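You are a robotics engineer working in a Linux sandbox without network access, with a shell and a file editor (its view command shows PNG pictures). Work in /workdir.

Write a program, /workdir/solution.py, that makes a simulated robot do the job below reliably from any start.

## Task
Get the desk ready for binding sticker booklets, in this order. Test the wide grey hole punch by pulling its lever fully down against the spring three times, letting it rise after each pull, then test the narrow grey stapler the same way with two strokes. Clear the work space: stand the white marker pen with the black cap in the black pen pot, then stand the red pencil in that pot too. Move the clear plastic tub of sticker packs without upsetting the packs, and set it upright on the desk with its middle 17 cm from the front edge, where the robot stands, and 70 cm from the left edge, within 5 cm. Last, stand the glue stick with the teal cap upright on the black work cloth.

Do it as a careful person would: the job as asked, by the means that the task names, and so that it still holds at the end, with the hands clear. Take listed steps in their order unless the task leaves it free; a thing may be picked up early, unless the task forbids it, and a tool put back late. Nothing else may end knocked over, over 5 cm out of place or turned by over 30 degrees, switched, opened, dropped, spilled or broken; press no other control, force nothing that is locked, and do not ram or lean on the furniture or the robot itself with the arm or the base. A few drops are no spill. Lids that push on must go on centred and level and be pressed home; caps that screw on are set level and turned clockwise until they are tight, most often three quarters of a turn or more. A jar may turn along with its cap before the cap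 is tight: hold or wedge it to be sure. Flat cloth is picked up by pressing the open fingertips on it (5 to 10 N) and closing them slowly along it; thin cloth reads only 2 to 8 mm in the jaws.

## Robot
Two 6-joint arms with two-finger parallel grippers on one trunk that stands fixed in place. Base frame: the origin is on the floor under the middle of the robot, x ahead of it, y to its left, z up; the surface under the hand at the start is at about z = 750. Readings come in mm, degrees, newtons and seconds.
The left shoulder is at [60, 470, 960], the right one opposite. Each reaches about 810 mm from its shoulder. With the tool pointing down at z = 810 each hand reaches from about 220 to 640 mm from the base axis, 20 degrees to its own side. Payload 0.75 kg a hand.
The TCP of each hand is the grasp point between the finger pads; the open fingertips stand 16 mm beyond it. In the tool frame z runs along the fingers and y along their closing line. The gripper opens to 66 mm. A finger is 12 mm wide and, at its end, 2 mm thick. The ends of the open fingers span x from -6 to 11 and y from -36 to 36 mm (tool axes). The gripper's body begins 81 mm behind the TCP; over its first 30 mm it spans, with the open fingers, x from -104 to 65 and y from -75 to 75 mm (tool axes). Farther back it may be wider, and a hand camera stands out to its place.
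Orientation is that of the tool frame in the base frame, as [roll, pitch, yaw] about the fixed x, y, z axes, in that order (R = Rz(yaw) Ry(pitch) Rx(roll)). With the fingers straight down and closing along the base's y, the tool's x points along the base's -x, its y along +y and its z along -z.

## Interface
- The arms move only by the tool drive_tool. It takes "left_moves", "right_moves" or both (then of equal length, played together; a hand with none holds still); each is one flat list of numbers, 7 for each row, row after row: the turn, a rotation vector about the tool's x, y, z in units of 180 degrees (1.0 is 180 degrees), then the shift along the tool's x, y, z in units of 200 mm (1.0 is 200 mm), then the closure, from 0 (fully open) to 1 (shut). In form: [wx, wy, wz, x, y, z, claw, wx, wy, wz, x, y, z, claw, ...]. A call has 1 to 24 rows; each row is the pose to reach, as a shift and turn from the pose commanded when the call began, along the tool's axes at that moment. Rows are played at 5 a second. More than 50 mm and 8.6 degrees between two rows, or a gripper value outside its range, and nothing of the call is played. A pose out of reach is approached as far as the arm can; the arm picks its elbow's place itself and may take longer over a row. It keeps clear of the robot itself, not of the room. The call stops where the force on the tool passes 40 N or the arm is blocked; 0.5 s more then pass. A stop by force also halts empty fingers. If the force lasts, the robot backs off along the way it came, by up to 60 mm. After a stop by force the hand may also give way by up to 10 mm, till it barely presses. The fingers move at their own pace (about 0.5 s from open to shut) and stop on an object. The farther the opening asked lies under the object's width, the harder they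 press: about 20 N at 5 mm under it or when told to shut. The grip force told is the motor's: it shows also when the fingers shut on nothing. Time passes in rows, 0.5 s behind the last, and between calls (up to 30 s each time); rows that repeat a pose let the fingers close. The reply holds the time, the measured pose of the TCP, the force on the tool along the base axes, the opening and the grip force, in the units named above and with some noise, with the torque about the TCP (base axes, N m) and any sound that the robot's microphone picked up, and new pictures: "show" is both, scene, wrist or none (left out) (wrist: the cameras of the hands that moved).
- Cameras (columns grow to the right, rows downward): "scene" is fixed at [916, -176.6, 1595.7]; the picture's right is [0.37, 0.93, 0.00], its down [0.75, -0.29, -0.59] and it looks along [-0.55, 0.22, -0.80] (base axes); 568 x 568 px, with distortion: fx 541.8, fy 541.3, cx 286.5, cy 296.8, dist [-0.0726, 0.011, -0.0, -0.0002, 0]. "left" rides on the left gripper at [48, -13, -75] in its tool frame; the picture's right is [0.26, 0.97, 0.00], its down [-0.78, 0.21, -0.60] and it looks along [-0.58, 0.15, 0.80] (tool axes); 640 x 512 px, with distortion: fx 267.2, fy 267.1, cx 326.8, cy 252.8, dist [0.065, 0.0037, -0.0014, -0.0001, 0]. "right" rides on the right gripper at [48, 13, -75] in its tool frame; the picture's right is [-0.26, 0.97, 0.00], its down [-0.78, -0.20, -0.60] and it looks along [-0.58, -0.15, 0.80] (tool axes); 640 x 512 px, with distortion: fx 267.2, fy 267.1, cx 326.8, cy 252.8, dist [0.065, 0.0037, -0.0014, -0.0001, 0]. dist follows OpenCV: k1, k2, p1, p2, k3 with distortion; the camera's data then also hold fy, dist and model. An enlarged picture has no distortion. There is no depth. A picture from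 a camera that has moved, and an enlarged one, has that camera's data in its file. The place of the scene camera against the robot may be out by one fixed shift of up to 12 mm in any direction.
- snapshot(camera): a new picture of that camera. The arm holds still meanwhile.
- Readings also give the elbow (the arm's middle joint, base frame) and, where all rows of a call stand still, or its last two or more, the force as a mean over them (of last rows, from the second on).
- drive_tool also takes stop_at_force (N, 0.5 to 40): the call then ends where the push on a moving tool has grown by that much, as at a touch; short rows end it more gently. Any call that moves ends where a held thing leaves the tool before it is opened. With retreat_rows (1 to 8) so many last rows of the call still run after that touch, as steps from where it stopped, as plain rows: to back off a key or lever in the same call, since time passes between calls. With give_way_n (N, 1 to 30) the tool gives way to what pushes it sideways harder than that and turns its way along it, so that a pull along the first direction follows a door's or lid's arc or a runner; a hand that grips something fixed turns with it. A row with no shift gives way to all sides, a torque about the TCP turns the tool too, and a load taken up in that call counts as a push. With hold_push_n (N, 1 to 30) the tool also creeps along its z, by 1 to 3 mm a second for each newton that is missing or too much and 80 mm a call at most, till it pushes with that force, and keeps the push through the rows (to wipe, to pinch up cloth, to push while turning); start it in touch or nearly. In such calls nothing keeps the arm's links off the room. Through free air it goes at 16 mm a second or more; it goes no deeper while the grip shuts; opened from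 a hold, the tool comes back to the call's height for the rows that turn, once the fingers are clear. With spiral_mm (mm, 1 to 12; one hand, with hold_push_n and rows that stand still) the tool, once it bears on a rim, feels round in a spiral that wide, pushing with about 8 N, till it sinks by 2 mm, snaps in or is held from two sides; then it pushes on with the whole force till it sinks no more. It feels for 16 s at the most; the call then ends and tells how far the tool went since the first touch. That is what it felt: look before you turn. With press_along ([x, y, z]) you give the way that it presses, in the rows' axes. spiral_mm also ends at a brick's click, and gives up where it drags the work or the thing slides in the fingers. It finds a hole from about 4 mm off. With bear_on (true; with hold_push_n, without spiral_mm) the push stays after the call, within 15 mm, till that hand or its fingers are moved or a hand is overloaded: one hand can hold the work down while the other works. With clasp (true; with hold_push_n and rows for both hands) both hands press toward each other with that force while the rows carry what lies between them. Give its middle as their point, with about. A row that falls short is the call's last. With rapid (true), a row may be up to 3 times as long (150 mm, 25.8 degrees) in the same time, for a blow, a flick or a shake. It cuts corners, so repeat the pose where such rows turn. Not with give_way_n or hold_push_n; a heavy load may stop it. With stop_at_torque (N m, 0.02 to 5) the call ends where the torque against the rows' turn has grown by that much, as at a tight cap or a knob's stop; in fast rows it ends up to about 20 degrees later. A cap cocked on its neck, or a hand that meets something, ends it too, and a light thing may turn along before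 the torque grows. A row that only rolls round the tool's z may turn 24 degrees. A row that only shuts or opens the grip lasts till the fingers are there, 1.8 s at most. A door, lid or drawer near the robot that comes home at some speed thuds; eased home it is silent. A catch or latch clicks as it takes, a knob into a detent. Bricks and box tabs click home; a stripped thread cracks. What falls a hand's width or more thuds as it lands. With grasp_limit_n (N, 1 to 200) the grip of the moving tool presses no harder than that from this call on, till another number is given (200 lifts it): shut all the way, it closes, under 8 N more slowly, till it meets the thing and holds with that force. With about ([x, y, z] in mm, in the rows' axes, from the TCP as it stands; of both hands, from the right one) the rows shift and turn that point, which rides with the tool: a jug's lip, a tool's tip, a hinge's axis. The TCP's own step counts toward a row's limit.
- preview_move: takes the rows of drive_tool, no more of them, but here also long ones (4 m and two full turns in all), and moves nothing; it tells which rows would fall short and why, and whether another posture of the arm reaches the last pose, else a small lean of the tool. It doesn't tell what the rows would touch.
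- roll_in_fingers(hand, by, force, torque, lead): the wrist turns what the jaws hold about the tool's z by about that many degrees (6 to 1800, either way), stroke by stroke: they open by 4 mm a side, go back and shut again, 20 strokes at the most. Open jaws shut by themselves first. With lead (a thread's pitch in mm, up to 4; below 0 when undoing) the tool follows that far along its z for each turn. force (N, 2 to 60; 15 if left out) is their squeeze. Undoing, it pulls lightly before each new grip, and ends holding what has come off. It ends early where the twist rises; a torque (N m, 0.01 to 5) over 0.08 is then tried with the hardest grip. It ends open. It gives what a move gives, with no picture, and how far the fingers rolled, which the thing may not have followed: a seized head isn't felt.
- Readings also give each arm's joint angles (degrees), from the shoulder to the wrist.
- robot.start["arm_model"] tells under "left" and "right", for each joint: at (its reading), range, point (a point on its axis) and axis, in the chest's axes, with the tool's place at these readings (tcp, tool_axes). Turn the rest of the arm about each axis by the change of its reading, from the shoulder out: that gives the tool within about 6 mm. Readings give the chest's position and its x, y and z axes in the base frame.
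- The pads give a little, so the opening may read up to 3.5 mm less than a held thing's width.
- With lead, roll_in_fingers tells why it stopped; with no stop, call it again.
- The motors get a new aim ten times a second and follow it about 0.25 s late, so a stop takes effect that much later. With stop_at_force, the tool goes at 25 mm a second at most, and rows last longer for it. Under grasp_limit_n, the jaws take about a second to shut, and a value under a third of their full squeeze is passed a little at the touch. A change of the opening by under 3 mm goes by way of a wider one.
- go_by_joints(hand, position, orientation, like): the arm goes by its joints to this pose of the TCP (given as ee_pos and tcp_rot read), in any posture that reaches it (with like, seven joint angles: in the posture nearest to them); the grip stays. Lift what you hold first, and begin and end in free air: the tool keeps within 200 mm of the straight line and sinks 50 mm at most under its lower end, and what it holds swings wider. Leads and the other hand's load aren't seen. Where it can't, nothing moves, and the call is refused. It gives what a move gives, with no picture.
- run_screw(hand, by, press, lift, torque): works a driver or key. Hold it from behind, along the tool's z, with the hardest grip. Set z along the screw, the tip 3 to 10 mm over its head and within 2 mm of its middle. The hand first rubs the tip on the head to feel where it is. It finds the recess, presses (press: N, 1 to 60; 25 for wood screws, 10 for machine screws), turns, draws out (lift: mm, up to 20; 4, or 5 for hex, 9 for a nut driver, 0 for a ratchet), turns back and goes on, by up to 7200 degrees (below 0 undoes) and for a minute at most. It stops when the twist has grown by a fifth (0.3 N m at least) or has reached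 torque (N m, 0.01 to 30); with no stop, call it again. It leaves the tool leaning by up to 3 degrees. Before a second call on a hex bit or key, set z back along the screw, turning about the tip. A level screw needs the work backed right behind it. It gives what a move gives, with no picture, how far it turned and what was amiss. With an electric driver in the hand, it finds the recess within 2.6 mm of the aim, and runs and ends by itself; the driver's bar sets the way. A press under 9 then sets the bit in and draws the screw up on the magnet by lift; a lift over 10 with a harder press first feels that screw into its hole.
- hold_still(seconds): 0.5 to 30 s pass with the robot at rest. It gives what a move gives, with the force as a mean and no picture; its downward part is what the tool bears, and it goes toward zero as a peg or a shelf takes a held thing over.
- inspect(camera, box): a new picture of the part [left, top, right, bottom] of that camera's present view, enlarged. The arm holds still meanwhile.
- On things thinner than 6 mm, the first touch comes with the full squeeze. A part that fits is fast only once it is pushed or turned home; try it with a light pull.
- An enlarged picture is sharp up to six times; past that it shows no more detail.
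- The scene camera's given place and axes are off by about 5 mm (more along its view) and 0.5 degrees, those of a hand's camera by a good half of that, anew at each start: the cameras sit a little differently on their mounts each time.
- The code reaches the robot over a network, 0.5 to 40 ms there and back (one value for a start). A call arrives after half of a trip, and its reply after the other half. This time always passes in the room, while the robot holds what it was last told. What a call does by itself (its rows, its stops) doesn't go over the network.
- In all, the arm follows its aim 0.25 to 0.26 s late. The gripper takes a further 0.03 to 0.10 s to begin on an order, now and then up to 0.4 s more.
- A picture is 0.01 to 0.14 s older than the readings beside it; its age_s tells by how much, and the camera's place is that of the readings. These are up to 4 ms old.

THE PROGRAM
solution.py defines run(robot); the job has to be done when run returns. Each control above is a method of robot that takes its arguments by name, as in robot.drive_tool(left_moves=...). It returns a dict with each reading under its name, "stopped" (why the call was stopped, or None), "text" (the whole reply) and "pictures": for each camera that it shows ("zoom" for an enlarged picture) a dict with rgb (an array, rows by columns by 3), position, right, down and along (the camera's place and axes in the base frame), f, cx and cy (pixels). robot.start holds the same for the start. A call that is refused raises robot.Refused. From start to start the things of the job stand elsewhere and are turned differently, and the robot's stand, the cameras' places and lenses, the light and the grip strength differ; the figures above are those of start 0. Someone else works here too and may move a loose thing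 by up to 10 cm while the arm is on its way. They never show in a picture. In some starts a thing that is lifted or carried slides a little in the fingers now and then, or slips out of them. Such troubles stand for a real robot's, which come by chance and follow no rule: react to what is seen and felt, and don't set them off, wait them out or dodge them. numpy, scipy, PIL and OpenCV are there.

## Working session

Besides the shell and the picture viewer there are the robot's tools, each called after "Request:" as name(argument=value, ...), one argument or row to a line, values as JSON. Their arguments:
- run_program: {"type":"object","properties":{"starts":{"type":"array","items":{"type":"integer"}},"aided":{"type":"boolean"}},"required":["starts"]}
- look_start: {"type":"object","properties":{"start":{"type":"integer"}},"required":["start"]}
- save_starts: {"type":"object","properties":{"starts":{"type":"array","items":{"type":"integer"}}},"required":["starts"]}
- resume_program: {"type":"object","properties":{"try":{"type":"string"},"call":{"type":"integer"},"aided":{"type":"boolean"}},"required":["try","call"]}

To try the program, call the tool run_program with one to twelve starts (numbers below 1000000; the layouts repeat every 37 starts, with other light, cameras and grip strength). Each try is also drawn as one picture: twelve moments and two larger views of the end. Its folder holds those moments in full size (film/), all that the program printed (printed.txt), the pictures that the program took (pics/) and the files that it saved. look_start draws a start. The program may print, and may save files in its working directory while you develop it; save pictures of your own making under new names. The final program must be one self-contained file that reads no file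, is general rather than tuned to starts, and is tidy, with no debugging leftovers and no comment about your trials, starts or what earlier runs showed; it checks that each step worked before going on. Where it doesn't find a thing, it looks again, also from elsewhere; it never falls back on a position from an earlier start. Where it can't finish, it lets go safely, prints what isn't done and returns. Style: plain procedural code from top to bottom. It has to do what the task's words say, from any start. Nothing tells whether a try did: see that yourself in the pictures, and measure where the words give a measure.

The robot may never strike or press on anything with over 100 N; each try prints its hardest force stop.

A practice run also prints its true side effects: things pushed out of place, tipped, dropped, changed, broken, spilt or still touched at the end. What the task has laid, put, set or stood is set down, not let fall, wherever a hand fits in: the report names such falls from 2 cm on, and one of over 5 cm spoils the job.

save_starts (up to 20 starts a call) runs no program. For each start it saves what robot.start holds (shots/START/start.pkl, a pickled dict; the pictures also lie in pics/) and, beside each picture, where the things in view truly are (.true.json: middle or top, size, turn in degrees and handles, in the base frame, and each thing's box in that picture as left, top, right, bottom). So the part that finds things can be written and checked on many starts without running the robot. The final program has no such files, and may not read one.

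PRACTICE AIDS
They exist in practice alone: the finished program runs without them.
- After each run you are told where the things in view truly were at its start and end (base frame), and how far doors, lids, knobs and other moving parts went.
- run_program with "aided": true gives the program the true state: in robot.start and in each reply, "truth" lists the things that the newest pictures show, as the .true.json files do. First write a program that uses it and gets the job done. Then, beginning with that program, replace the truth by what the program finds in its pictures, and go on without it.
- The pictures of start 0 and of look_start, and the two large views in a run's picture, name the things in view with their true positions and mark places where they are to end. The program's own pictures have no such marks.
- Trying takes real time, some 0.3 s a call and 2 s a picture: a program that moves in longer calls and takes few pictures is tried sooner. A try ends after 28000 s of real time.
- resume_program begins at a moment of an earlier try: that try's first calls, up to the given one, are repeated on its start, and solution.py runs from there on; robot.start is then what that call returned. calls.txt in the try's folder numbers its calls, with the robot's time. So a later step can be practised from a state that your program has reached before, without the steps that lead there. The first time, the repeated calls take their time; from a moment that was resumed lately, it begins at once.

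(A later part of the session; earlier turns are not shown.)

```bash
cd /workdir/dev/parts; cat 55_survey.py 60_levers.py 65_holding.py
```

```text
# -------------------------------------------------------------------------------------------------- survey

PARKED = {"left": frame((280, 625, 1050), pointing(35, 0, 0)), "right": frame((280, -625, 1050), pointing(-35, 0, 0))}
LOOKOUTS = {
    "left": [((330, 470, 1040), (80, 55, 155)), ((520, 330, 1060), (0, 45, 165)), ((470, 60, 1040), (-45, 40, 155)),
             ((330, 330, 980), (-30, 10, 110)), ((340, 130, 1000), (-45, 20, 0)), ((330, 330, 980), (0, 0, 0)),
             ((380, 200, 1000), (0, 10, -100))],
    "right": [((350, -330, 980), (0, 0, -90)), ((400, -300, 1000), (10, 20, 0)), ((300, -200, 960), (50, 0, 0)),
              ((330, -120, 980), (45, 10, 100)), ((380, -150, 1030), (70, 55, 160)), ((480, -300, 1040), (20, 45, 150))]}
CORNER_LOOKOUTS = [((380, 200, 1000), (0, 10, -100)), ((330, 400, 1000), (10, 15, -80)), ((300, 600, 1000), (20, 15, -80))]
ON_DESK = ["hole punch", "stapler", "marker", "pencil", "pen pot", "tub", "glue stick"]


def park(job, *hands):
    for hand in hands:
        if np.linalg.norm(difference(true_pose(job, hand), PARKED[hand])[1]) > 30:
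            travel(job, hand, PARKED[hand])


def look_round(job, rise=0):
    """A scene picture with the arms out of the way, and the pictures that the hands take on a round each."""
    job["keep_out"].append(UNSURVEYED)
    try:
        park(job, *SIDE)
        views = [look(job, "scene")]
        for hand in SIDE:
            open_fingers(job, hand)
            for position, orientation in LOOKOUTS[hand]:
                travel(job, hand, frame(position + rise * UP, pointing(*orientation)))
                views.append(look(job, hand))
            park(job, hand)
    finally:
        job["keep_out"].pop()
    return views


def find_tub_goal(job, views):
    """Where the tub is to stand, measured from the front left corner of the desk."""
    outward = [view for view in views if view["camera"] == "left" and view["eye"][1, 2] > 0.4]
    corner = best_fit(outward, KINDS["desk corner"], (150, 900), (200, 330)) if outward else None
    for position, orientation in CORNER_LOOKOUTS:
        if corner is None:
            travel(job, "left", frame(position, pointing(*orientation)))
            corner = best_fit([look(job, "left")], KINDS["desk corner"], (150, 900), (200, 330))
    if corner is None:
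        raise RuntimeError("the desk's edges were not found")
    return corner[:3, 3] + [170, -700, 0]


def survey(job):
    """Calibrate the arms and the cameras, find the things and measure the desk."""
    views = look_round(job)
    if not calibrate(job, views[0], views[1:]):
        views += look_round(job, 30)[1:]
        if not calibrate(job, views[0], views[1:]):
            raise RuntimeError("the cameras could not be calibrated")
    job["things"] = {}
    for name in ON_DESK:
        if not any(spot(job, name, views, rough_views, anywhere=True) for rough_views in (views[:1], views)):
            find_again(job, name)
    behind_tub = where(job, "tub") @ frame((0, -185, 0))
    job["keep_out"] = [(*behind_tub[:2, 3], heading(behind_tub[:2, 0]), 220, 100, 0, DESK + 110)]
    job["tub_goal"] = find_tub_goal(job, views)


def find_again(job, name):
    """Look for a thing all over the work space: from the scene camera, then from the hands."""
    park(job, *SIDE)
    scene = look(job, "scene")
    if not spot(job, name, [scene], anywhere=True) and not spot(job, name, look_round(job, 15), anywhere=True):
        raise RuntimeError(f"the {name} was not found")


def refresh(job):
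    """Take the hands out of the way and note where the things stand now, as far as the scene camera shows them."""
    park(job, *SIDE)
    scene = look(job, "scene")
    for name in list(job["things"]):
        pose, fit = settle_on_desk([scene], KINDS[name], where(job, name))
        if fit < KINDS[name]["least"] or np.linalg.norm(pose[:3, 3] - where(job, name)[:3, 3]) > 10:
            spot(job, name, [view for view in [zoom(job, "scene", pose[:3, 3], 220)] if view is not None] or [scene])


def close_views(job, hand, point, radius):
    return [view for view in (look(job, hand), zoom(job, "scene", point, radius)) if view is not None]


def same_place(a, b, lengthwise=9.0):
    turn, shift = difference(a, b)
    return np.linalg.norm(shift / [lengthwise, 9, 9]) < 1 and np.linalg.norm(turn) < 7


def approach(job, name, plan, height):
    """Hover over a thing and look, until it lies where it was expected. Gives the hand and its pose at the thing."""
    for _ in range(6):
        before = where(job, name)
        hand, pose = plan(job, name)
        park(job, OTHER[hand])
        open_fingers(job, hand)
        travel(job, hand, tool_at(hand, above(hand, pose, height)))
        if not spot(job, name, close_views(job, hand, before[:3, 3], 170)):
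            find_again(job, name)
            continue
        if same_place(before, where(job, name)):
            return hand, where(job, name) @ np.linalg.inv(before) @ pose
    raise RuntimeError(f"the {name} does not stay in its place")


def last_look(job, name, hand):
    """Make sure, just before a thing is touched, that it is not to be seen somewhere else.

    The hand now hides a part of it, which leaves its place along its length less sure.
    """
    before = where(job, name)
    spot(job, name, close_views(job, hand, before[:3, 3], 170))
    TRACE("last look", name, difference(before, where(job, name)))
    if not same_place(before, where(job, name), lengthwise=18.0):
        raise RuntimeError(f"the {name} has been moved")
    note(job, name, before)


def room_at(job, hand, pose, opening, *ignored):
    """How far the hand stays from the desk (but for its fingers) and the things; very little if out of reach."""
    joints = reach_joints(hand, pose)
    if joints is None:
        return -99.0
    balls, fingers = arm_balls(hand, joints, opening), 2 * len(FINGER_BALLS)
    return min(block_gaps(balls, blocks_but(job, *ignored)).min(), (balls[fingers:, 2] - balls[fingers:, 3]).min() - DESK)


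def ease(hand, pose):
    """How many degrees the joints stay from their limits and from a stretch at which friction reads as a push."""
    joints = solve_joints(hand, pose)
    return min((joints - JOINT_LOW).min(), (JOINT_HIGH - joints).min(), joints[2] - STRETCHED)


# -------------------------------------------------------------------------------------------------- levers

def plan_press(job, name):
    """A hand and its pose with the shut fingertips on the lever's handle."""
    handle, options = place(where(job, name), KINDS[name]["handle"]), []
    for hand in SIDE:
        away = handle - shoulder(hand)
        for lean in (0, 12, 24):
            for turn in (0, 90, 180, 270):
                axes = pointing(heading(away), lean, heading(away) - heading(where(job, name)[:2, 0]) + turn)
                pose = frame(handle - 16 * axes[:, 2], axes)
                room = min(room_at(job, hand, shifted(pose, rise * UP), 0, name) for rise in (-25, 40))
                worth = min(room, 20) + min(ease(hand, pose), 30) / 2 - lean - np.linalg.norm(away) / 20 + 3 * (turn % 180 > 0)
                options.append((worth, room, hand, pose))
    _, room, hand, pose = max(options, key=lambda option: option[0])
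    if room < 0:
        raise RuntimeError(f"no hand gets at the {name}")
    return hand, pose


def stroke(job, hand, touch, full):
    """Press a lever down until it goes no farther, and let it rise. True if it went its full way against a stop."""
    def depth():
        return touch[2, 3] - true_pose(job, hand)[2, 3]

    move(job, hand, shifted(touch, 6 * UP), within=2.0)
    stopped, at_stop = move(job, hand, shifted(touch, (1 - full) * UP), step=4.0, learn=False, push=11.0), False
    for _ in range(6):
        if stopped or at_stop or depth() > full + 9:
            break
        before, aim = depth(), solve_joints(hand, job[hand]["aim"])
        stopped = play(job, hand, [tool_at(hand, aim - 5.0 * yielding(hand, aim))] * 3)
        force = job["reading"][hand + "_ft_force"][2]
        TRACE("press", depth(), force, true_pose(job, hand)[:3, 3] - touch[:3, 3], job["reading"][hand + "_ft_force"], stopped)
        at_stop = depth() - before < 0.9 and force > 22
    reached = depth()
    let_up(job, hand, shifted(touch, 18 * UP))
    return (at_stop or bool(stopped)) and abs(reached - full) < 8


def let_up(job, hand, goal):
    """Take the push off without a jerk, and rise to the goal."""
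    arm = job[hand]
    play(job, hand, [tool_at(hand, read_joints(job, hand))] * 2)
    arm["direction"] = np.zeros(6)
    move(job, hand, goal, step=8.0, learn=False)


def test_lever(job, name, strokes):
    """Work a lever until it has been fully down so many times in all."""
    counts = job["strokes"]
    if counts.setdefault(name, 0) < strokes:
        hand, touch = approach(job, name, plan_press, 70)
        move(job, hand, shifted(touch, 18 * UP))
        last_look(job, name, hand)
        set_fingers(job, hand, 0)
        while counts[name] < strokes and stroke(job, hand, touch, KINDS[name]["stroke"]):
            counts[name] += 1
        move(job, hand, tool_at(hand, above(hand, touch, 70)))
    if counts[name] < strokes:
        raise RuntimeError(f"the {name} did not go fully down")


# ------------------------------------------------------------------------------------ taking and letting go

def holds(job):
    """Whether the fingers still stand as far apart as the thing is wide. The tub's weight may pry them open a little."""
    grip = job["grip"]
    if grip is None:
        return False
    return max(0.45, grip["width"] - 5) < opening_of(job, grip["hand"]) < grip["width"] + (11 if grip["name"] == "tub" else 4)


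def check_grip(job, stopped=None):
    if not holds(job):
        raise RuntimeError(f"the {job['grip']['name']} is not in the fingers")
    if stopped:
        raise RuntimeError(f"the hand was stopped with the {job['grip']['name']}")


def take(job, name, hand, pose, width, opening, shape, clear):
    """Lower the fingers round a thing, from a height at which they clear it, and shut them.

    The thing's shape is a set of spheres in its own frame.
    """
    set_fingers(job, hand, opening)
    if move(job, hand, shifted(pose, clear * UP), within=1.5):
        raise RuntimeError(f"the hand was stopped over the {name}")
    last_look(job, name, hand)
    if move(job, hand, pose, step=4.0, learn=False) or true_pose(job, hand)[2, 3] - pose[2, 3] > 8:
        raise RuntimeError(f"the fingers did not get round the {name}")
    ease_off(job, hand)
    set_fingers(job, hand, 0)
    held = np.linalg.inv(true_pose(job, hand)) @ where(job, name)
    TRACE("take", name, difference(pose, true_pose(job, hand)), opening_of(job, hand), job["reading"][hand + "_ft_force"])
    job["grip"] = {"name": name, "hand": hand, "width": width, "opening": opening, "held": held, "shape": shape,
                   "home": true_pose(job, hand)}
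    del job["things"][name]
    check_grip(job)


def held_pose(job):
    return true_pose(job, job["grip"]["hand"]) @ job["grip"]["held"]


def load_of(job):
    return carry_balls(job["grip"]["held"], job["grip"]["shape"])


def carry(job, goal, within=None):
    travel(job, job["grip"]["hand"], goal, load_of(job), within)
    check_grip(job)


def lift(job, height):
    hand = job["grip"]["hand"]
    check_grip(job, move(job, hand, tool_at(hand, above(hand, true_pose(job, hand), height)), step=10.0))


def nearest_rest(name, pose):
    """The pose in which a thing would rest on the desk right under this one."""
    rest = max(KINDS[name]["rests"], key=lambda rest: abs(rest[2, 0] - pose[2, 0]) * -1)
    return frame((*pose[:2, 3], rest[2, 3]), rest[:3, :3] if stands(rest) else turn_z(heading(pose[:2, 0])))


def release(job, opening, away):
    """Open the fingers, note where the thing should have come to rest, and draw the hand off along the given way."""
    grip = job["grip"]
    hand = grip["hand"]
    note(job, grip["name"], nearest_rest(grip["name"], held_pose(job)))
    job["grip"], job[hand]["weight"] = None, 0.0
    set_fingers(job, hand, opening)
    move(job, hand, shifted(true_pose(job, hand), away), step=10.0, learn=False)


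def set_down(job, pose):
    """Lower the held thing to the tool pose at which it rests on the desk, and let go."""
    grip = job["grip"]
    hand = grip["hand"]
    touch_down(job, hand, pose)
    job[hand]["weight"] = 0.0
    if bearing(job, hand) < TOUCH - 4:
        move(job, hand, shifted(pose, -0.5 * UP), step=3.0, learn=False, push=2.0)
        ease_off(job, hand)
    TRACE("down", difference(pose, true_pose(job, hand)), job["reading"][hand + "_ft_force"])
    TRUE(job, "sticker tub", "glue stick")
    set_fingers(job, hand, grip["width"] + 5)
    release(job, grip["opening"], 30 * (UP - pose[:3, 2]))


def let_go(job):
    """Put down what is held, open the fingers and take the hands out of the way."""
    grip = job["grip"]
    if holds(job):
        hand = grip["hand"]
        if grip["name"] == "tub":
            rest = nearest_rest("tub", held_pose(job)) @ np.linalg.inv(grip["held"])
        else:
            rest = grip["home"]
            carry(job, shifted(rest, 25 * UP), within=2.0)
        set_down(job, rest)
    elif grip is not None:
        release(job, grip["opening"], 50 * UP)
    park(job, *SIDE)
```

```bash
cd /workdir/dev/parts; cat 70_rods.py
```

```text
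# ---------------------------------------------------------------------------------------------- lying rods

# A rod is taken near one end with the hand leaning along it, so that a turn of the wrist can stand it up.
END_GRIPS = [(55, 0), (50, 0), (45, 0), (40, 0), (35, 0), (30, 0), (25, 0), (35, 180), (30, 180), (25, 180)]
MIDDLE_GRIPS = [(0, 0), (0, 180), (15, 0), (15, 180), (30, 0), (30, 180)]
FINGER_CORNERS, PINCH = {0: (11, 0, 16), 180: (-6, 0, 16)}, (2, 0, 12)


def rod_opening(name):
    return 2 * KINDS[name]["radius"] + 20


def rod_grip(name, rod, along, end, lean, roll, cant=0):
    """The tool pose with the fingertips' lower corners on the desk beside a spot of the rod.

    The hand leans along the rod toward the given end, and may be canted to one side.
    """
    axes = Rotation.from_rotvec(cant * rod[:3, 0], degrees=True).as_matrix() @ pointing(heading(-end * rod[:2, 0]), lean, roll)
    corner = np.r_[place(rod, [along, 0, 0])[:2], DESK + KINDS[name]["tip_height"]]
    return frame(corner - axes @ FINGER_CORNERS[roll], axes)


def grip_room(job, name, hand, pose):
    return min(room_at(job, hand, shifted(pose, rise * UP), rod_opening(name), name) for rise in (0, 50))


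def best_end_grip(job, name, hand, rod, bound_for):
    """The worth and the tool pose of the best grip at an end of the rod, or None.

    The grip must also let the hand hold the rod upright with its lower tip at the point that it is bound for.
    """
    kind, options = KINDS[name], []
    for (end, inset), (lean, roll) in product(kind["insets"].items(), END_GRIPS):
        pose = rod_grip(name, rod, end * (kind["length"] / 2 - inset), end, lean, roll)
        upright = frame(bound_for + (kind["length"] - inset) * UP, pointing(heading(bound_for - shoulder(hand)), 90 - lean, 180))
        spare = solve_joints(hand, upright @ frame((0, 0, -16)))[2] - 36
        room = grip_room(job, name, hand, pose) if spare > 0 else 0
        if room > 3:
            worth = min(lean, kind["best_lean"]) + min(room, 8) + min(ease(hand, pose), 12) + min(spare, 24) / 2
            options.append((worth - inset, pose))
    return max(options, key=lambda option: option[0], default=None)


def plan_relay(job, name, taker, bound_for):
    """A grip near the rod's middle, and a tool pose that lays it where the taker can get it by an end; or None."""
    rod, grips = where(job, name), []
    for hand, along, end, (lean, roll), cant in product(SIDE, (0, -0.3, 0.3), (1, -1), MIDDLE_GRIPS, (0, -15, 15)):
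        pose = rod_grip(name, rod, along * KINDS[name]["length"], end, lean, roll, cant)
        room = grip_room(job, name, hand, pose)
        if room > 0:
            cost = lean + 20 * abs(along) + 0.6 * abs(cant) - min(room, 15) - min(ease(hand, pose), 10)
            grips.append((cost, hand, pose))
    places = [frame((x, y, rod[2, 3]), turn_z(yaw)) for x in range(280, 520, 30) for y in range(-560, 561, 40)
              for yaw in range(0, 360, 30)]
    places.sort(key=lambda new: np.linalg.norm(new[:3, 3] - rod[:3, 3]) + angle_between(new[:3, 0], rod[:3, 0]) / 2)
    for new in places if grips else []:
        if block_gaps(carry_balls(new, rod_shape(name)), blocks_but(job, name)).min() < 25:
            continue
        grip = best_end_grip(job, name, taker, new, bound_for)
        if grip is not None and grip[0] > KINDS[name]["good_grip"] + 4:
            for _, hand, pose in sorted(grips, key=lambda option: option[0]):
                if grip_room(job, name, hand, new @ np.linalg.inv(rod) @ pose) > 8:
                    return hand, pose, new @ np.linalg.inv(rod) @ pose
    return None


def rod_shape(name):
    half, radius = KINDS[name]["length"] / 2, KINDS[name]["radius"]
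    return rod_balls([radius - half, 0, 0], [half - radius, 0, 0], radius + 1)


def take_rod(job, name, hand, pose):
    width = 2 * KINDS[name]["radius"]
    take(job, name, hand, pose, width, rod_opening(name), rod_shape(name), clear=width + 6)
    held = job["grip"]["held"]
    along = unit(held[:3, 0] * [1, 0, 1])
    job["grip"]["held"] = frame(held[:3, 3] * [1, 0, 1], np.c_[along, [0, 1, 0], np.cross(along, [0, 1, 0])])
    lift(job, 40)


def take_by_end(job, name, taker, bound_for):
    """Pick a lying rod up by an end; where it lies awkwardly, lay it somewhere better first."""
    def plan(job, name):
        grip = best_end_grip(job, name, taker, where(job, name), bound_for)
        awkward = grip is None or grip[0] < KINDS[name]["good_grip"] and not relaid
        job["relay"] = plan_relay(job, name, taker, bound_for) if awkward else None
        if job["relay"] is None and grip is None:
            raise RuntimeError(f"no hand gets at the {name}")
        return (taker, grip[1]) if job["relay"] is None else job["relay"][:2]

    for relaid in (False, True, True):
        hand, pose = approach(job, name, plan, 55)
        end = np.sign(place(np.linalg.inv(where(job, name)), place(pose, PINCH))[0])
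        take_rod(job, name, hand, pose)
        if job["relay"] is None:
            job["grip"]["end"] = end
            return
        carry(job, shifted(job["relay"][2], 25 * UP), within=2.0)
        set_down(job, shifted(job["relay"][2], 1.5 * UP))
    raise RuntimeError(f"the {name} could not be taken by an end")


def tip_in_tool(job):
    """The frame at the free tip of the held rod, with its z up the rod, in the tool's frame."""
    grip = job["grip"]
    return grip["held"] @ frame((-grip["end"] * KINDS[grip["name"]]["length"] / 2, 0, 0), turn_y(90 * grip["end"]))


def upright_over(job, tip, azimuth):
    """The tool pose that holds the rod upright with its tip here and the fingers pointing toward the azimuth."""
    tool = np.linalg.inv(tip_in_tool(job))
    return frame(tip, turn_z(azimuth - heading(tool[:2, 2]))) @ tool


def measure_held(job, views):
    """Fit the held rod, which may have swung or slid between the pads, to the pictures. True if they show it."""
    grip, kind = job["grip"], KINDS[job["grip"]["name"]]
    tool, look_of = true_pose(job, grip["hand"]), kind.get("held_look", kind["look"])
    pinch, expected = frame(place(tool, PINCH), tool[:3, :3]), held_pose(job)

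    def worth(poses):
        held = np.linalg.inv(pinch) @ poses
        moved = (np.linalg.inv(poses) @ pinch - np.linalg.inv(expected) @ pinch)[:, :3, 3]
        swung = np.linalg.norm(poses[:, :3, 0] - expected[:3, 0], axis=1)
        strain = np.c_[held[:, 1, 3] / 2, held[:, 1, 0] / 0.025, moved[:, 0] / 5, np.hypot(*moved[:, 1:].T) / 2.5, swung / 0.12]
        return (2 * likeness(views, look_of, poses) + 3 * sharpness(views, kind["flanks"], poses)
                - 0.06 * np.log1p(strain ** 2).sum(1))

    guesses = np.array([pinch @ frame(axes=turn_y(swing)) @ np.linalg.inv(pinch) @ expected @ frame((slide, 0, 0))
                        for swing in np.arange(-40, 40, 1.0) for slide in range(-20, 21, 5)])
    rod, _ = refine(worth, guesses[worth(guesses).argmax()], (1, 1, 0, 2, 2, 2), 9)
    seen = likeness(views, look_of, rod[None])[0] > 0.1 and sharpness(views, kind["flanks"], rod[None])[0] > 0.48
    TRACE("held", seen, likeness(views, look_of, rod[None]) * 10, sharpness(views, kind["flanks"], rod[None]) * 10, difference(expected, rod), "tip", (rod @ np.linalg.inv(grip["held"]) @ tip_in_tool(job))[:3, 3], "axis", rod[:2, 0] * 57.3)
    if seen:
        grip["held"] = np.linalg.inv(tool) @ rod
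    return seen


# ------------------------------------------------------------------------------------------------- pen pot

POT_RADIUS, POT_FLOOR, POT_RIM, OVER_POT = 37.0, 4.0, 98.0, 195.0
# The thin pens lean on the rim: colour, radius, length, end of the colour, distance of foot and top from the middle.
POT_PENS = [("yellow", 4, 172, 148, 22, 42), ("blue", 5.5, 142, 128, 19, 37), ("red", 5.5, 142, 128, 19, 37),
            ("green", 4, 172, 148, 22, 42), ("dark", 5.5, 142, 128, 19, 37)]
# The upper part of a standing marker, from its top down: with a red plug, with a black plug or with a black cap.
MARKER_TOPS = {
    "red": [("red", 1.0, sleeve(0, 5, 6, 3)), ("red", -0.7, sleeve(-4, 10, 14, 3)), ("light", 0.4, sleeve(12, 40, 5, 3))],
    1: [("dark", 0.6, sleeve(0, 6, 6, 3)), ("dark", -0.4, sleeve(-4, 10, 14, 3)), ("light", 0.6, sleeve(10, 45, 6, 4)),
        ("light", -0.4, sleeve(10, 45, 14, 4))],
    -1: [("dark", 1.0, sleeve(2, 48, 6)), ("dark", -0.7, sleeve(-4, 40, 14)), ("light", 0.3, sleeve(54, 75, 5, 3))]}


def watch_pot(job, hand):
    """Bring a hand to where its camera sees the pot and the air over it from the side."""
    pot = where(job, "pen pot")[:3, 3]
    away = (pot - shoulder(hand)) * [1, 1, 0]
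    spot_xy = shoulder(hand) + unit(away) * min(np.linalg.norm(away) - 360, 640)
    travel(job, hand, frame((*spot_xy[:2], DESK + 290), pointing(heading(away), 42, 0)))
    open_fingers(job, hand)
    look(job, hand)


def pot_views(job, watcher, top):
    """Enlarged pictures of the pot, up to this height, from the scene camera and from the watching hand."""
    middle = np.r_[where(job, "pen pot")[:2, 3], (DESK + top) / 2]
    views = [zoom(job, camera, middle, (top - DESK) / 2 + 45) for camera in ("scene", watcher)]
    return [view for view in views if view is not None]


def marker_top(job, views, look_of, others):
    """The pose (x down the marker, from its top) at which a marker of this look stands in the pot, and its fit."""
    pot = where(job, "pen pot")[:3, 3]

    def worth(poses):
        slant = np.degrees(np.hypot(poses[:, 0, 0], poses[:, 1, 0]))
        return likeness(views, look_of, poses) + 2 * sharpness(views, flanks(2, 75, 8.5), poses) - 0.03 * np.log1p(slant ** 2)

    spots = [pot + [x, y, 0] for x in range(-33, 34, 3) for y in range(-33, 34, 3) if np.hypot(x, y) < 35]
    poses = np.array([frame(spot_xy + 139 * UP, turn_y(90)) for spot_xy in spots
                      if all(np.linalg.norm(spot_xy[:2] - other[:2, 3]) > 15 for other in others)])
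    top, _ = refine(partial(likeness, views, look_of), poses[likeness(views, look_of, poses).argmax()], (3, 3, 0, 2, 2, 1), 4)
    downs = [unit(foot + POT_FLOOR * UP - top[:3, 3]) for foot in spots if np.linalg.norm(foot - pot) < 30]
    poses = np.array([frame(top[:3, 3], turn_z(heading(down)) @ turn_y(angle_between(down, UP) - 90)) for down in downs])
    top, _ = refine(worth, poses[worth(poses).argmax()], (1.5, 1.5, 0, 1.5, 1.5, 1), 6)
    return top, likeness(views, look_of, top[None])[0]


def pen_in_pot(job, views, pen, others):
    """Spheres along a pen that leans in the pot, and its fit. A place that the other things leave free is preferred."""
    colour, radius, length, end, foot, top = pen
    leaning = frame((foot, 0, POT_FLOOR), turn_y(np.degrees(np.arcsin((top - foot) / length)) - 90))
    poses = np.array([where(job, "pen pot") @ frame(axes=turn_z(azimuth)) @ leaning for azimuth in range(0, 360, 3)])
    fits = likeness(views, [(colour, 1.0, sleeve(40, end - 2, radius / 2)), (colour, -0.5, sleeve(40, end - 2, 2 * radius)),
                            (colour, 0.3, sleeve(end - 10, end - 2, radius / 2, 2)),
                            (colour, -0.3, sleeve(end + 4, end + 14, radius / 2, 2))], poses)
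    gaps = [min([ball_gap(carry_balls(pose, np.array([[100, 0, 0, radius]])), other) for other in others], default=0)
            for pose in poses]
    best = np.argmax(fits + 0.8 * ramp(np.array(gaps), 0, 22))
    TRACE("pen", colour, best * 3, round(float(fits[best]), 2))
    return carry_balls(poses[best], rod_balls([0, 0, 0], [length - radius, 0, 0], radius)), fits[best]


def pot_contents(job, views):
    """Spheres along each thing that stands in the pot, measured from the middle of the pot.

    A pen that does not show clearly is given more room, and the place at which it was last seen is kept as well.
    """
    pot, contents, kept, tops = np.r_[where(job, "pen pot")[:3, 3], 0], {}, {}, []
    for name, key in (("red marker", "red"), ("marker", job["potted"].get("marker"))):
        if key is not None:
            top, fit = marker_top(job, views, MARKER_TOPS[key], tops)
            TRACE("top", key, top[:3, 3] - pot[:3], top[:3, 0] * 57.3, round(float(fit), 2))
            if fit > 0.25:
                tops.append(top)
                contents[name] = carry_balls(top, rod_balls([7, 0, 0], [126, 0, 0], 9.0))
    for pen in POT_PENS:
        name, (balls, fit) = pen[0] + " pen", pen_in_pot(job, views, pen, contents.values())
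        if fit < 0.5 and name in job["contents"]:
            kept[name + " before"] = job["contents"][name]
        contents[name] = balls + [0, 0, 0, 2.0] * (balls[:, 2:3] > DESK + 50) * (fit < 0.5)
    return {**kept, **{name: balls - pot for name, balls in contents.items()}}


def study_pot(job, watcher):
    """Find the pot and what stands in it, with the other hand out of the way. Gives the pictures."""
    park(job, OTHER[watcher])
    for _ in range(3):
        watch_pot(job, watcher)
        before, views = where(job, "pen pot")[:3, 3], pot_views(job, watcher, DESK + 180)
        if not spot(job, "pen pot", views):
            find_again(job, "pen pot")
        elif np.linalg.norm(where(job, "pen pot")[:3, 3] - before) < 30:
            job["contents"] = pot_contents(job, views)
            return views
    raise RuntimeError("the pen pot does not stay in its place")


def pencil_in_pot(job, views, red_pen):
    """Whether a second red rod, apart from the red pen, rises out of the pot."""
    pot, spots = where(job, "pen pot")[:3, 3], np.array([[x, y, 0] for x in range(-44, 45, 4) for y in range(-44, 45, 4)])
    tops = spots[np.linalg.norm(spots, axis=1) < 46] + 148 * UP
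    if red_pen is not None:
        tops = tops[np.linalg.norm(tops - red_pen[-1, :3], axis=1) > 11]
    slants = [turn_z(azimuth) @ turn_y(90 + slant) for slant in (3, 9, 15) for azimuth in range(0, 360, 45)]
    poses = np.array([frame(pot + top, axes) for top in tops for axes in slants])
    look_of = [("red", 1.0, sleeve(0, 45, 2, 3)), ("red", -0.7, sleeve(0, 45, 8, 3))]
    best, fit = refine(partial(likeness, views, look_of), poses[likeness(views, look_of, poses).argmax()], (2, 2, 0, 1, 1, 0), 4)
    TRACE("pencil top", best[:3, 3] - pot, round(float(fit), 2))
    return fit > 0.45


def free_spots(contents, radius, floor):
    """A few of the spots in the pot at which an upright rod reaches down this far most freely, with their gaps."""
    spots = np.array([[x, y, 0] for x in np.arange(-33, 33, 1.5) for y in np.arange(-33, 33, 1.5)])
    beside = contents[contents[:, 2] > floor - 4]
    gaps = (np.linalg.norm(spots[:, None, :2] - beside[:, :2], axis=-1) - beside[:, 3] - 2 * (beside[:, 2] > 115)).min(1)
    gaps, chosen = np.minimum(gaps, POT_RADIUS - np.linalg.norm(spots, axis=1)) - radius, []
    for _ in range(12):
        chosen.append((spots[gaps.argmax()], gaps.max()))
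        gaps[np.linalg.norm(spots - chosen[-1][0], axis=1) < 2.5] = -99
    return chosen


def plan_entry(job, refused):
    """Where in the pot to stand the held rod, how low to let go and where the fingers point, so as to touch nothing."""
    grip, pot = job["grip"], where(job, "pen pot")[:3, 3]
    hand, options = grip["hand"], []
    contents = np.concatenate([np.c_[outline(0, 0, POT_RADIUS + 3, 97), np.full(48, 3)], *job["contents"].values(), *refused])
    tall = contents[contents[:, 2] > 90]
    tall[:, 3] += 3 * (tall[:, 2] > 150)
    entries = [(spot, gap, drop) for drop in (4, 9, 15) for spot, gap in free_spots(contents, grip["width"] / 2, POT_FLOOR + drop)]
    for azimuth in range(-180, 180, 6):
        low, high = (upright_over(job, pot + height * UP, azimuth) for height in (POT_FLOOR, OVER_POT))
        room = min(room_at(job, hand, pose, grip["width"], "pen pot") for pose in (low, high))
        if room > 5 and straight_way(hand, [high, low]):
            fingers = carry_balls(shifted(low, -pot), np.r_[finger_balls(grip["width"]), finger_balls(grip["width"] + 6), HAND_BALLS])
            comfort = min(ease(hand, low), ease(hand, high), 20) / 3 + min(room, 25) / 5
            for spot, gap, drop in entries:
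                finger_gap = ball_gap(fingers + [*spot[:2], drop, 0], tall)
                by_wall = np.linalg.norm(spot) / 8 * (grip["name"] == "pencil")
                worth = 2 * min(gap, 4) + min(gap, 9) / 2 + min(finger_gap, 7) + comfort - drop / 4 + by_wall
                options.append((worth, spot, POT_FLOOR + drop, azimuth, gap, finger_gap))
    if not options:
        raise RuntimeError("the hand cannot get over the pen pot")
    TRACE("entry", max(options, key=lambda option: option[0]), len(options))
    return max(options, key=lambda option: option[0])[1:4]


def tip_pose(job):
    return true_pose(job, job["grip"]["hand"]) @ tip_in_tool(job)


def line_up(job, watcher, refused):
    """Hold the rod upright over the freest spot of the pot. Gives that spot, how low to let go, and the azimuth."""
    length = KINDS[job["grip"]["name"]]["length"]
    for _ in range(5):
        before = where(job, "pen pot")[:3, 3]
        entry, floor, azimuth = plan_entry(job, refused)
        carry(job, upright_over(job, before + entry + OVER_POT * UP, azimuth))
        views = pot_views(job, watcher, DESK + OVER_POT + length)
        if not spot(job, "pen pot", views):
            raise RuntimeError("the pen pot is not where it was")
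        if not measure_held(job, views):
            raise RuntimeError("the held rod is not to be seen")
        if np.linalg.norm(where(job, "pen pot")[:3, 3] - before) > 12:
            watch_pot(job, watcher)
            job["contents"] = pot_contents(job, pot_views(job, watcher, DESK + 180))
        elif angle_between(tip_pose(job)[:3, 2], UP) < 8:
            return entry, floor, azimuth
    raise RuntimeError("the rod could not be lined up over the pen pot")


def pot_undisturbed(job, views):
    """Whether the pictures show the pot standing squarely in its place."""
    kind, pot = KINDS["pen pot"], where(job, "pen pot")
    TRACE("pot", likeness(views, kind["look"], pot[None]) * 10, settle_on_desk(views, kind, pot)[0][:3, 3] - pot[:3, 3])
    return (likeness(views, kind["look"], pot[None])[0] > kind["least"]
            and np.linalg.norm(settle_on_desk(views, kind, pot)[0][:3, 3] - pot[:3, 3]) < 6)


def lower_into_pot(job, watcher, entry, floor, azimuth):
    """Lower the rod in stages, looking at it and the pot after each. True if its tip has got down into the pot.

    A rod that cannot stand by itself ends up leaning outward, so that it will rest on the near side of the rim.
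    """
    name, hand, pot = job["grip"]["name"], job["grip"]["hand"], where(job, "pen pot")[:3, 3]
    for height in (153, 126, POT_RIM):
        goal = pot + entry + height * UP
        stopped = move(job, hand, upright_over(job, goal, azimuth), within=1.5, step=6.0)
        check_grip(job)
        views = pot_views(job, watcher, goal[2] + KINDS[name]["length"])
        astray = measure_held(job, views) and (np.linalg.norm(tip_pose(job)[:3, 3] - goal) > 12
                                               or angle_between(tip_pose(job)[:3, 2], UP) > 12)
        TRACE("at", tip_pose(job)[:3, 3] - goal, job["reading"][hand + "_ft_force"])
        TRUE(job)
        if stopped or astray or not pot_undisturbed(job, views):
            return False
    for height in (70, 44):
        move(job, hand, upright_over(job, pot + entry + height * UP, azimuth), step=5.0)
        TRACE("stage", tip_pose(job)[:3, 3] - pot - entry, job["reading"][hand + "_ft_force"])
        if tip_pose(job)[2, 3] > DESK + height + 10:
            return False
    foot = pot + entry + floor * UP
    outward = frame(foot) @ twist(np.r_[np.cross(UP, unit(entry)) * KINDS[name]["pot_lean"], 0, 0, 0]) @ frame(-foot)
    move(job, hand, outward @ upright_over(job, foot, azimuth), step=5.0, learn=False)
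    check_grip(job)
    TRACE("bottom", tip_pose(job)[:3, 3] - pot - entry, job["reading"][hand + "_ft_force"])
    TRUE(job)
    return tip_pose(job)[2, 3] < DESK + POT_FLOOR + 25


def insert(job, watcher):
    grip, refused = job["grip"], []
    hand = grip["hand"]
    for _ in range(4):
        entry, floor, azimuth = line_up(job, watcher, refused)
        if lower_into_pot(job, watcher, entry, floor, azimuth):
            job["potted"][grip["name"]] = grip["end"]
            release(job, grip["width"] + 6, -50 * true_pose(job, hand)[:3, 2] + 15 * UP)
            del job["things"][grip["name"]]
            return
        refused.append(np.array([[*entry[:2], 100, 2]]))
        move(job, hand, shifted(true_pose(job, hand), (DESK + OVER_POT - tip_pose(job)[2, 3]) * UP), step=10.0)
        views = pot_views(job, watcher, DESK + 180)
        if spot(job, "pen pot", views):
            job["contents"] = pot_contents(job, views)
    raise RuntimeError(f"the {grip['name']} does not go down into the pot")


def stand_in_pot(job, name):
    hand = min(SIDE, key=lambda side: np.linalg.norm(shoulder(side) - where(job, "pen pot")[:3, 3]))
    if name not in job["potted"]:
        if not job["contents"]:
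            study_pot(job, OTHER[hand])
        take_by_end(job, name, hand, where(job, "pen pot")[:3, 3] + OVER_POT * UP)
        TRUE(job)
        watch_pot(job, OTHER[hand])
        insert(job, OTHER[hand])
    red_pen = job["contents"].get("red pen")
    views = study_pot(job, OTHER[hand])
    TRUE(job)
    if not (pencil_in_pot(job, views, red_pen) if name == "pencil" else name in job["contents"]) \
            and spot(job, name, look_round(job, 15), anywhere=True):
        del job["potted"][name]
        raise RuntimeError(f"the {name} is not in the pot")
```

```bash
cd /workdir/dev/parts; cat 80_tub.py 85_glue.py 90_run.py; cat ../logger.py
```

```text
# ----------------------------------------------------------------------------------------------------- tub

# The packs lean away from the front wall, which leaves room to pinch that wall from above.
TUB_WALL, TUB_RIM, WALL_THICKNESS = 73.0, 66.0, 3.0
TUB_SHAPE = np.c_[outline(89, 53.5, 15, 6, 40), np.full(40, 6)]
TUB_SAG, TUB_WEIGHT = 6.0, 6.5


def wall_grip(tub, along, depth, fingers, side):
    """The tool pose astride the tub's front wall, with the fingers pointing this way."""
    across = side * unit(tub[:3, 1] - (tub[:3, 1] @ fingers) * fingers)
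    return frame(place(tub, [along, TUB_WALL, TUB_RIM - depth]), np.c_[np.cross(across, fingers), across, fingers])


def wall_room(job, hand, pose, opening):
    """How far the hand stays from the other things, and its body from the top of the tub."""
    body = carry_balls(pose, HAND_BALLS)
    return min(min(room_at(job, hand, shifted(pose, rise * UP), opening, "tub") for rise in (0, 45)),
               (body[:, 2] - body[:, 3]).min() - DESK - TUB_RIM)


def pinch_pose(tub, lean, depth=34, side=1):
    return wall_grip(tub, 0, depth, unit(tub[:3, :3] @ np.tan(np.radians([lean, -TUB_SAG, -45]))), side)


def pinches(job, least_ease):
    """The grips by which the tub can be carried level, each as worth, hand and pose; the best comes first."""
    options = []
    for hand, lean, side, depth in product(SIDE, (0, -10, 10, -20, 20, -25, 25, -30, 30), (1, -1), (34, 28)):
        pose = pinch_pose(where(job, "tub"), lean, depth, side)
        if ease(hand, pose) > least_ease and (depth == 34 or abs(lean) == 30):
            room = wall_room(job, hand, pose, 26)
            if room > 4:
                options.append((min(room, 15) + min(ease(hand, pose), 20) - abs(lean) / 2, hand, pose))
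    return sorted(options, key=lambda option: -option[0])


def stretch(tub):
    """How far a wrist has to go from its shoulder, at the least, to pinch the tub at this pose."""
    return min(np.linalg.norm(place(pinch_pose(tub, lean), [0, 0, -HAND_LENGTH]) - shoulder(hand))
               for hand in SIDE for lean in (-20, 0, 20))


def best_pull(job, hand, pose):
    """The worth and the shift of the best pull from a pose. It runs through the tub's middle, so as not to turn it."""
    tub, options = where(job, "tub"), [(-999.0, np.zeros(3))]
    direction = unit((pose[:3, 3] - tub[:3, 3]) * [1, 1, 0])
    for length in range(45, 131, 17):
        way, drawn = length * direction, (length - 14) * direction
        gap = min(block_gaps(carry_balls(shifted(tub, part * drawn), TUB_SHAPE), blocks_but(job, "tub")).min()
                  for part in (0.4, 0.7, 1))
        room = min(wall_room(job, hand, shifted(pose, part * way), 36) for part in (0, 0.5, 1)) if gap > 4 else 0
        if room > 4 and stretch(shifted(tub, drawn)) < stretch(tub) - 10:
            options.append((min(room, 15) + min(gap, 25) - max(stretch(shifted(tub, drawn)), 490) / 2, way))
    return max(options, key=lambda option: option[0])


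def pulls(job):
    """The poses, with open fingers astride the front wall, from which a leaning hand can draw the tub nearer."""
    tub, options = where(job, "tub"), []
    for hand, along, lean, side in product(SIDE, (-70, -50, -25, 0, 25, 50, 70), (25, 32, 39, 46, 53), (1, -1)):
        fingers = pointing(heading(tub[:3, 3] - shoulder(hand)), lean, 0)[:, 2]
        pose = shifted(wall_grip(tub, along, 19, fingers, side), 2 * tub[:3, 1])
        if reach_joints(hand, pose) is not None:
            worth, way = best_pull(job, hand, pose)
            if way.any():
                options.append((worth + 2 * min(ease(hand, pose), 14) - lean / 4 - along ** 2 / 300, hand, pose))
    return sorted(options, key=lambda option: -option[0])


def first_of(options):
    if not options:
        raise RuntimeError("no hand gets at the tub")
    return options[0][1:]


def pull_nearer(job):
    hand, pose = approach(job, "tub", lambda job, name: first_of(pulls(job)), 70)
    way, back = best_pull(job, hand, pose)[1], -50 * pose[:3, 2]
    set_fingers(job, hand, 36)
    stopped = move(job, hand, shifted(pose, back), within=2.0)
    last_look(job, "tub", hand)
    if stopped or move(job, hand, pose, step=6.0, learn=False) or true_pose(job, hand)[2, 3] - pose[2, 3] > 8:
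        raise RuntimeError("the fingers did not get over the tub's wall")
    move(job, hand, shifted(pose, way), step=7.0, learn=False)
    drawn = (true_pose(job, hand)[:3, 3] - pose[:3, 3]) * [1, 1, 0]
    drawn -= 14 * unit(drawn)
    TRACE("pulled", way, drawn, true_pose(job, hand)[2, 3] - pose[2, 3], job["reading"]["stopped"], job["reading"][hand + "_ft_force"])
    note(job, "tub", shifted(where(job, "tub"), drawn))
    move(job, hand, shifted(pose, drawn), step=6.0, learn=False)
    move(job, hand, shifted(pose, drawn + back), step=10.0)


def plan_tub_way(job, hand, pose, height):
    """The tool poses that take the tub, raised by this much, between the things to its goal, or None.

    The cheapest way is sought on a grid of shifts and turns; nearness to a thing and a stretched arm cost extra.
    """
    tub, blocks = where(job, "tub"), blocks_but(job, "tub")
    middle, to_goal = tub[:3, 3], (job["tub_goal"] - tub[:3, 3])[:2]
    xs, ys = (10.0 * np.arange(min(far // 10, 0) - 8, max(far // 10, 0) + 9) for far in to_goal)
    turns, shifts = np.arange(-120, 121, 6), level_grid(xs, ys, 0)
    balls = np.r_[carry_balls(tub, TUB_SHAPE), carry_balls(pose, np.r_[finger_balls(10)[2::2], HAND_BALLS])]

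    def turned(turn):
        return frame(middle, turn_z(turn)) @ frame(-middle)

    def gaps_at(turn, offsets):
        moved = carry_balls(turned(turn), balls) + np.pad(offsets.reshape(-1, 1, 3), ((0, 0), (0, 0), (0, 1)))
        return block_gaps(moved.reshape(-1, 4), blocks).reshape(*offsets.shape[:-1], -1).min(-1)

    def crowding(gaps):
        return (np.maximum(28 - gaps, 0) / 3) ** 2 + 1e3 * (gaps < -2)

    gaps = np.stack([gaps_at(turn, shifts + height * UP) for turn in turns], -1)
    wrists = np.array([place(turned(turn) @ pose, [0, 0, -HAND_LENGTH]) for turn in turns])
    arms, joints = np.moveaxis(shifts[:, :, None] + wrists - shoulder(hand), -1, 0), solve_joints(hand, pose)
    reach, wound = np.linalg.norm(arms, axis=0), joints[5] - joints[0] + SIDE[hand] * (heading(arms) - turns)
    extra = crowding(gaps) + np.maximum(np.abs(reach - 360) - 165, 0) ** 2 / 10 + 1e3 * (np.abs(wound) > 155)
    off = np.linalg.norm(shifts[..., :2] - to_goal, axis=-1)
    ends, near = np.full(gaps.shape, 1e9), off < 30
    ends[near] = off[near, None] ** 2 / 2 + 8 * crowding(np.stack([gaps_at(turn, shifts[near]) for turn in turns], -1))
    steps = 10 * np.linalg.norm(np.indices((3, 3, 3)) - 1, axis=0)
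    cost = ends
    for _ in range(110):
        cost = np.minimum(cost, grey_erosion(cost, structure=-steps, mode="nearest") + extra)
    nodes = [(int(np.abs(xs).argmin()), int(np.abs(ys).argmin()), len(turns) // 2)]
    padded = np.pad(cost, 1, constant_values=1e9)
    while cost[nodes[-1]] < ends[nodes[-1]]:
        around = padded[tuple(slice(k, k + 3) for k in nodes[-1])] + steps
        around[1, 1, 1] = np.inf
        nodes.append(tuple(np.add(nodes[-1], np.unravel_index(around.argmin(), around.shape)) - 1))
    stations = np.array([[xs[i], ys[j], turns[k]] for i, j, k in nodes[:1] * 2 + nodes + nodes[-1:] * 2])
    nudges, tightest = level_grid(np.arange(-6, 7, 2), np.arange(-6, 7, 2), height).reshape(-1, 3), []
    for _ in range(3):
        stations = uniform_filter1d(stations, 3, axis=0, mode="nearest")
        tightest = []
        for station in stations[3:]:
            near = np.array([gaps_at(station[2] + turn, nudges + [*station[:2], 0]) for turn in (-2, 0, 2)])
            worth = np.minimum(near, 14) - 0.2 * np.linalg.norm(nudges[:, :2], axis=1) - [[0.6], [0], [0.6]]
            k, i = np.unravel_index(worth.argmax(), worth.shape)
            station += [*nudges[i, :2], 2 * k - 2]
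            tightest.append(near[k, i])
    TRACE("way", hand, height, len(nodes), round(cost[nodes[0]]), "gap", round(min(gaps[node] for node in nodes)), np.round(tightest).astype(int), "end", off[nodes[-1][:2]], turns[nodes[-1][2]], "reach", round(max(reach[node] for node in nodes)))
    if min(tightest) < 0 or ends[nodes[-1]] > 2e3:
        return None
    return [shifted(turned(turn) @ pose, [x, y, height]) for x, y, turn in stations]


def plan_carry(job):
    """A pinch, a height and a way for the tub: just over the desk if it fits through there, else over the stapler."""
    for height in (16, 95):
        for _, hand, pose in pinches(job, 4)[:4]:
            way = plan_tub_way(job, hand, pose, height)
            if way is not None and straight_way(hand, way) is not None:
                return hand, pose, height, way
    raise RuntimeError("there is no way for the tub")


def carry_tub(job):
    approach(job, "tub", lambda job, name: first_of(pinches(job, 4)), 80)
    hand, pose, height, way = plan_carry(job)
    park(job, OTHER[hand])
    travel(job, hand, shifted(pose, 80 * UP))
    take(job, "tub", hand, pose, WALL_THICKNESS, 22, TUB_SHAPE, clear=58)
    job[hand]["weight"] = TUB_WEIGHT
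    check_grip(job, move(job, hand, way[0], step=4.0, learn=False))
    zoom(job, "scene", held_pose(job)[:3, 3], 200); TRACE("lifted", true_pose(job, hand)[:3, 3] - way[0][:3, 3], job["reading"][hand + "_ft_force"]); TRUE(job, "sticker tub")
    for part in np.array_split(np.array(way), len(way) // 14 + 1):
        joints = straight_way(hand, [true_pose(job, hand), *part])
        check_grip(job, joints is None or follow(job, hand, joints, learn=False))
        job["tub_front"] = held_pose(job)[:3, 1]
        zoom(job, "scene", held_pose(job)[:3, 3], 200); TRACE("carry", true_pose(job, hand)[:3, 3] - part[-1][:3, 3], held_pose(job)[:3, 3], heading(held_pose(job)[:2, 0]), opening_of(job, hand)); TRUE(job, "sticker tub")
    set_down(job, shifted(way[-1], -height * UP))


def tub_at_goal(job):
    """Look whether the tub stands upright at its goal, with room to spare for the error of the measure."""
    park(job, *SIDE)
    look(job, "scene")
    view = zoom(job, "scene", where(job, "tub")[:3, 3], 240)
    if view is None or not spot(job, "tub", [view]):
        find_again(job, "tub")
    TRACE("off", where(job, "tub")[:3, 3] - job["tub_goal"]); TRUE(job, "sticker tub")
    return np.linalg.norm((where(job, "tub")[:3, 3] - job["tub_goal"])[:2]) < 33


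def move_tub(job):
    if tub_at_goal(job):
        return
    for least_ease in (13, 8, 4):
        if not pinches(job, least_ease) and pulls(job):
            pull_nearer(job)
    carry_tub(job)
    if not tub_at_goal(job):
        raise RuntimeError("the tub does not stand at its goal")


# ---------------------------------------------------------------------------------------------- glue stick

CLOTH_XS, CLOTH_YS = np.arange(200, 850, 5.0), np.arange(-800, 801, 5.0)
CLOTH_TOP = 3.5  # the stick is let go at the top of the cloth's folds, so as not to press or drag it


def cloth_margins(job, views):
    """How far each spot of the desk lies inside the largest black patch, which is the bare part of the cloth."""
    dark = gather(views, "dark", level_grid(CLOTH_XS, CLOTH_YS, DESK + 2))[0]
    black = cv2.morphologyEx(np.uint8(dark > 0.5), cv2.MORPH_CLOSE, np.ones((3, 3)))
    margins = 5 * cv2.distanceTransform(np.pad(black, 1), cv2.DIST_L2, 5)[1:-1, 1:-1]
    patches = cv2.connectedComponents(np.uint8(margins > 10))[1]
    return margins * (patches == patches.flat[margins.argmax()])


def find_cloth(job):
    park(job, *SIDE)
    margins = cloth_margins(job, [look(job, "scene")])
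    if margins.max() < 45:
        margins = cloth_margins(job, look_round(job, 15))
    if margins.max() < 45:
        raise RuntimeError("the work cloth was not found")
    return margins


def cloth_spot(job, hand, margins):
    """A spot well inside the cloth, clear of the things and within easy reach."""
    spots = level_grid(CLOTH_XS, CLOTH_YS, DESK)
    gaps = block_gaps(np.pad(spots.reshape(-1, 3), ((0, 0), (0, 1))), blocks_but(job, "glue stick")).reshape(margins.shape)
    reach = np.linalg.norm((spots - shoulder(hand))[..., :2], axis=-1)
    worth = np.minimum(np.minimum(margins, gaps - 20), 60) - reach / 20 - np.maximum(reach - 510, 0) / 2 - 1e3 * (margins < 25)
    return spots.reshape(-1, 3)[worth.argmax()]


def plan_top_grip(job, name, hand):
    """The hand's pose round the cap of the standing glue stick."""
    cap, options = place(where(job, name), [KINDS[name]["length"] / 2 - 22, 0, 0]), []
    for lean in (0, 15, 30):
        for roll in range(-180, 180, 15):
            pose = frame(cap, pointing(heading(cap - shoulder(hand)), lean, 0) @ turn_z(roll))
            room = min(room_at(job, hand, shifted(pose, rise * UP), 50, name) for rise in (0, 60))
            across = abs(np.sin(np.radians(roll))) * lean
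            options.append((min(room, 25) + min(ease(hand, pose), 20) / 2 - lean / 3 - across - abs(roll) / 40, room, pose))
    _, room, pose = max(options, key=lambda option: option[0])
    if room < 0:
        raise RuntimeError(f"no hand gets at the {name}")
    return hand, pose


def take_glue(job, hand, foot):
    """Take the glue stick by its cap, whether it stands or has fallen over."""
    name = "glue stick"

    def plan(job, name):
        if not stands(where(job, name)):
            raise RuntimeError(f"the {name} has fallen over")
        return plan_top_grip(job, name, hand)

    if stands(where(job, name)):
        _, pose = approach(job, name, plan, 75)
        take(job, name, hand, pose, 2 * KINDS[name]["radius"], 50, rod_shape(name), clear=50)
        job["grip"]["held"][1, 3], job["grip"]["end"] = 0, 1
        lift(job, 25)
    else:
        take_by_end(job, name, hand, foot + 20 * UP)


def plan_standing(job, foot):
    """The azimuth of the fingers at which the held glue stick is best stood on this spot."""
    hand, now, options = job["grip"]["hand"], true_pose(job, job["grip"]["hand"]), []
    for azimuth in range(-180, 180, 10):
        pose = upright_over(job, foot, azimuth)
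        room = min(room_at(job, hand, shifted(pose, rise * UP), 50) for rise in (0, 40))
        options.append((min(room, 25) + min(ease(hand, pose), 20) - np.linalg.norm(difference(now, pose)[0]) / 20, room, azimuth))
    _, room, azimuth = max(options)
    if room < 0:
        raise RuntimeError("the hand cannot get over the cloth")
    return azimuth


def glue_on_cloth(job, hand):
    """Whether the glue stick stands upright with the cloth all round it. The hand looks from above to make sure."""
    name = "glue stick"

    def in_place():
        x, y = where(job, name)[:2, 3]
        return stands(where(job, name)) and job["cloth"][np.abs(CLOTH_XS - x).argmin(), np.abs(CLOTH_YS - y).argmin()] > 20

    if in_place():
        open_fingers(job, hand)
        travel(job, hand, tool_at(hand, above(hand, plan_top_grip(job, name, hand)[1], 90)))
        if not spot(job, name, close_views(job, hand, where(job, name)[:3, 3], 190)):
            find_again(job, name)
    TRUE(job, name)
    return in_place()


def stand_glue(job):
    if "cloth" not in job:
        job["cloth"] = find_cloth(job)
    hand = min(SIDE, key=lambda side: np.linalg.norm(shoulder(side) - where(job, "glue stick")[:3, 3]))
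    if glue_on_cloth(job, hand):
        return
    foot = cloth_spot(job, hand, job["cloth"])
    take_glue(job, hand, foot)
    azimuth = plan_standing(job, foot)
    carry(job, upright_over(job, foot + 20 * UP, azimuth), within=2.0)
    set_down(job, upright_over(job, foot + CLOTH_TOP * UP, azimuth))
    if not glue_on_cloth(job, hand):
        raise RuntimeError("the glue stick does not stand on the cloth")


# ------------------------------------------------------------------------------------------------- the job

STEPS = [("finding the things", survey, ()),
         ("testing the hole punch", test_lever, ("hole punch", 3)),
         ("testing the stapler", test_lever, ("stapler", 2)),
         ("standing the marker in the pen pot", stand_in_pot, ("marker",)),
         ("standing the pencil in the pen pot", stand_in_pot, ("pencil",)),
         ("moving the tub", move_tub, ()),
         ("standing the glue stick on the cloth", stand_glue, ())]
ATTEMPTS = 6


def attempt(job, step, *arguments):
    """Carry out a step. True if it worked; otherwise say what went wrong."""
    try:
        step(job, *arguments)
        return True
    except (RuntimeError, job["robot"].Refused) as trouble:
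        print(f"Trouble: {trouble}.")
        return False


def run(robot):
    job = new_job(robot)
    for number, (_, step, arguments) in enumerate(STEPS):
        for _ in range(ATTEMPTS):
            if attempt(job, let_go) and attempt(job, refresh) and attempt(job, step, *arguments):
                break
        else:
            attempt(job, let_go)
            print("Not done: " + ", ".join(text for text, _, _ in STEPS[number:]) + ".")
            return
    attempt(job, let_go)
    print("All done.")


import pickle as _pickle, time as _time, traceback as _tb
_LOG=[]; _JOB={}
class _Robot:
    def __init__(s,r):
        s.r=r; s.start=r.start; s.Refused=r.Refused; s.note('start',{},r.start)
    def note(s,name,kw,r):
        d={k:v for k,v in r.items() if k!='pictures'}; d['pictures']={c:{k:v for k,v in p.items() if k!='rgb'} for c,p in r.get('pictures',{}).items()}
        d['call']=name; d['kw']=kw; d['n']=len(_LOG); d['stack']=[f.name for f in _tb.extract_stack()[:-2]][-7:]
        if 'job' in _JOB:
            j=_JOB['job']; d['aim']={h:j[h]['aim'].copy() for h in SIDE}
        _LOG.append(d)
    def __getattr__(s,name):
        def f(**kw):
            r=getattr(s.r,name)(**kw); s.note(name,kw,r); return r
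        return f
_print=print; _OUT=[]
def print(*a): _OUT.append(f'[{len(_LOG)-1}] '+' '.join(str(x) for x in a))
TRACE=print
def TRUE(job,*names):
    T=[e for e in _LOG if 'truth' in e]
    for t in (T[-1]['truth'] if T else []):
        if t['name'] in(names or ('marker pen','pencil')): print('   TRUE',t['name'],t.get('centre',t.get('top')),'yaw',t.get('yaw',''),'tilt',t.get('tilt',''),t.get('foot_top_z',''))
np.set_printoptions(precision=1,suppress=True,linewidth=200)
_new_job=new_job
def new_job(robot):
    _JOB['job']=_new_job(robot); return _JOB['job']
_run=run
def run(robot):
    try: _run(_Robot(robot))
    except Exception: print(_tb.format_exc()); _print('CRASH')
    finally:
        j=_JOB['job']; _LOG[0]['errors']=np.concatenate([j['scene_error']]+[j[h][k] for h in SIDE for k in('offsets','mount_error','base_error')])
        _pickle.dump(_LOG,open('log.pkl','wb')); open('out.txt','w').write('\n'.join(_OUT)+'\n')
```

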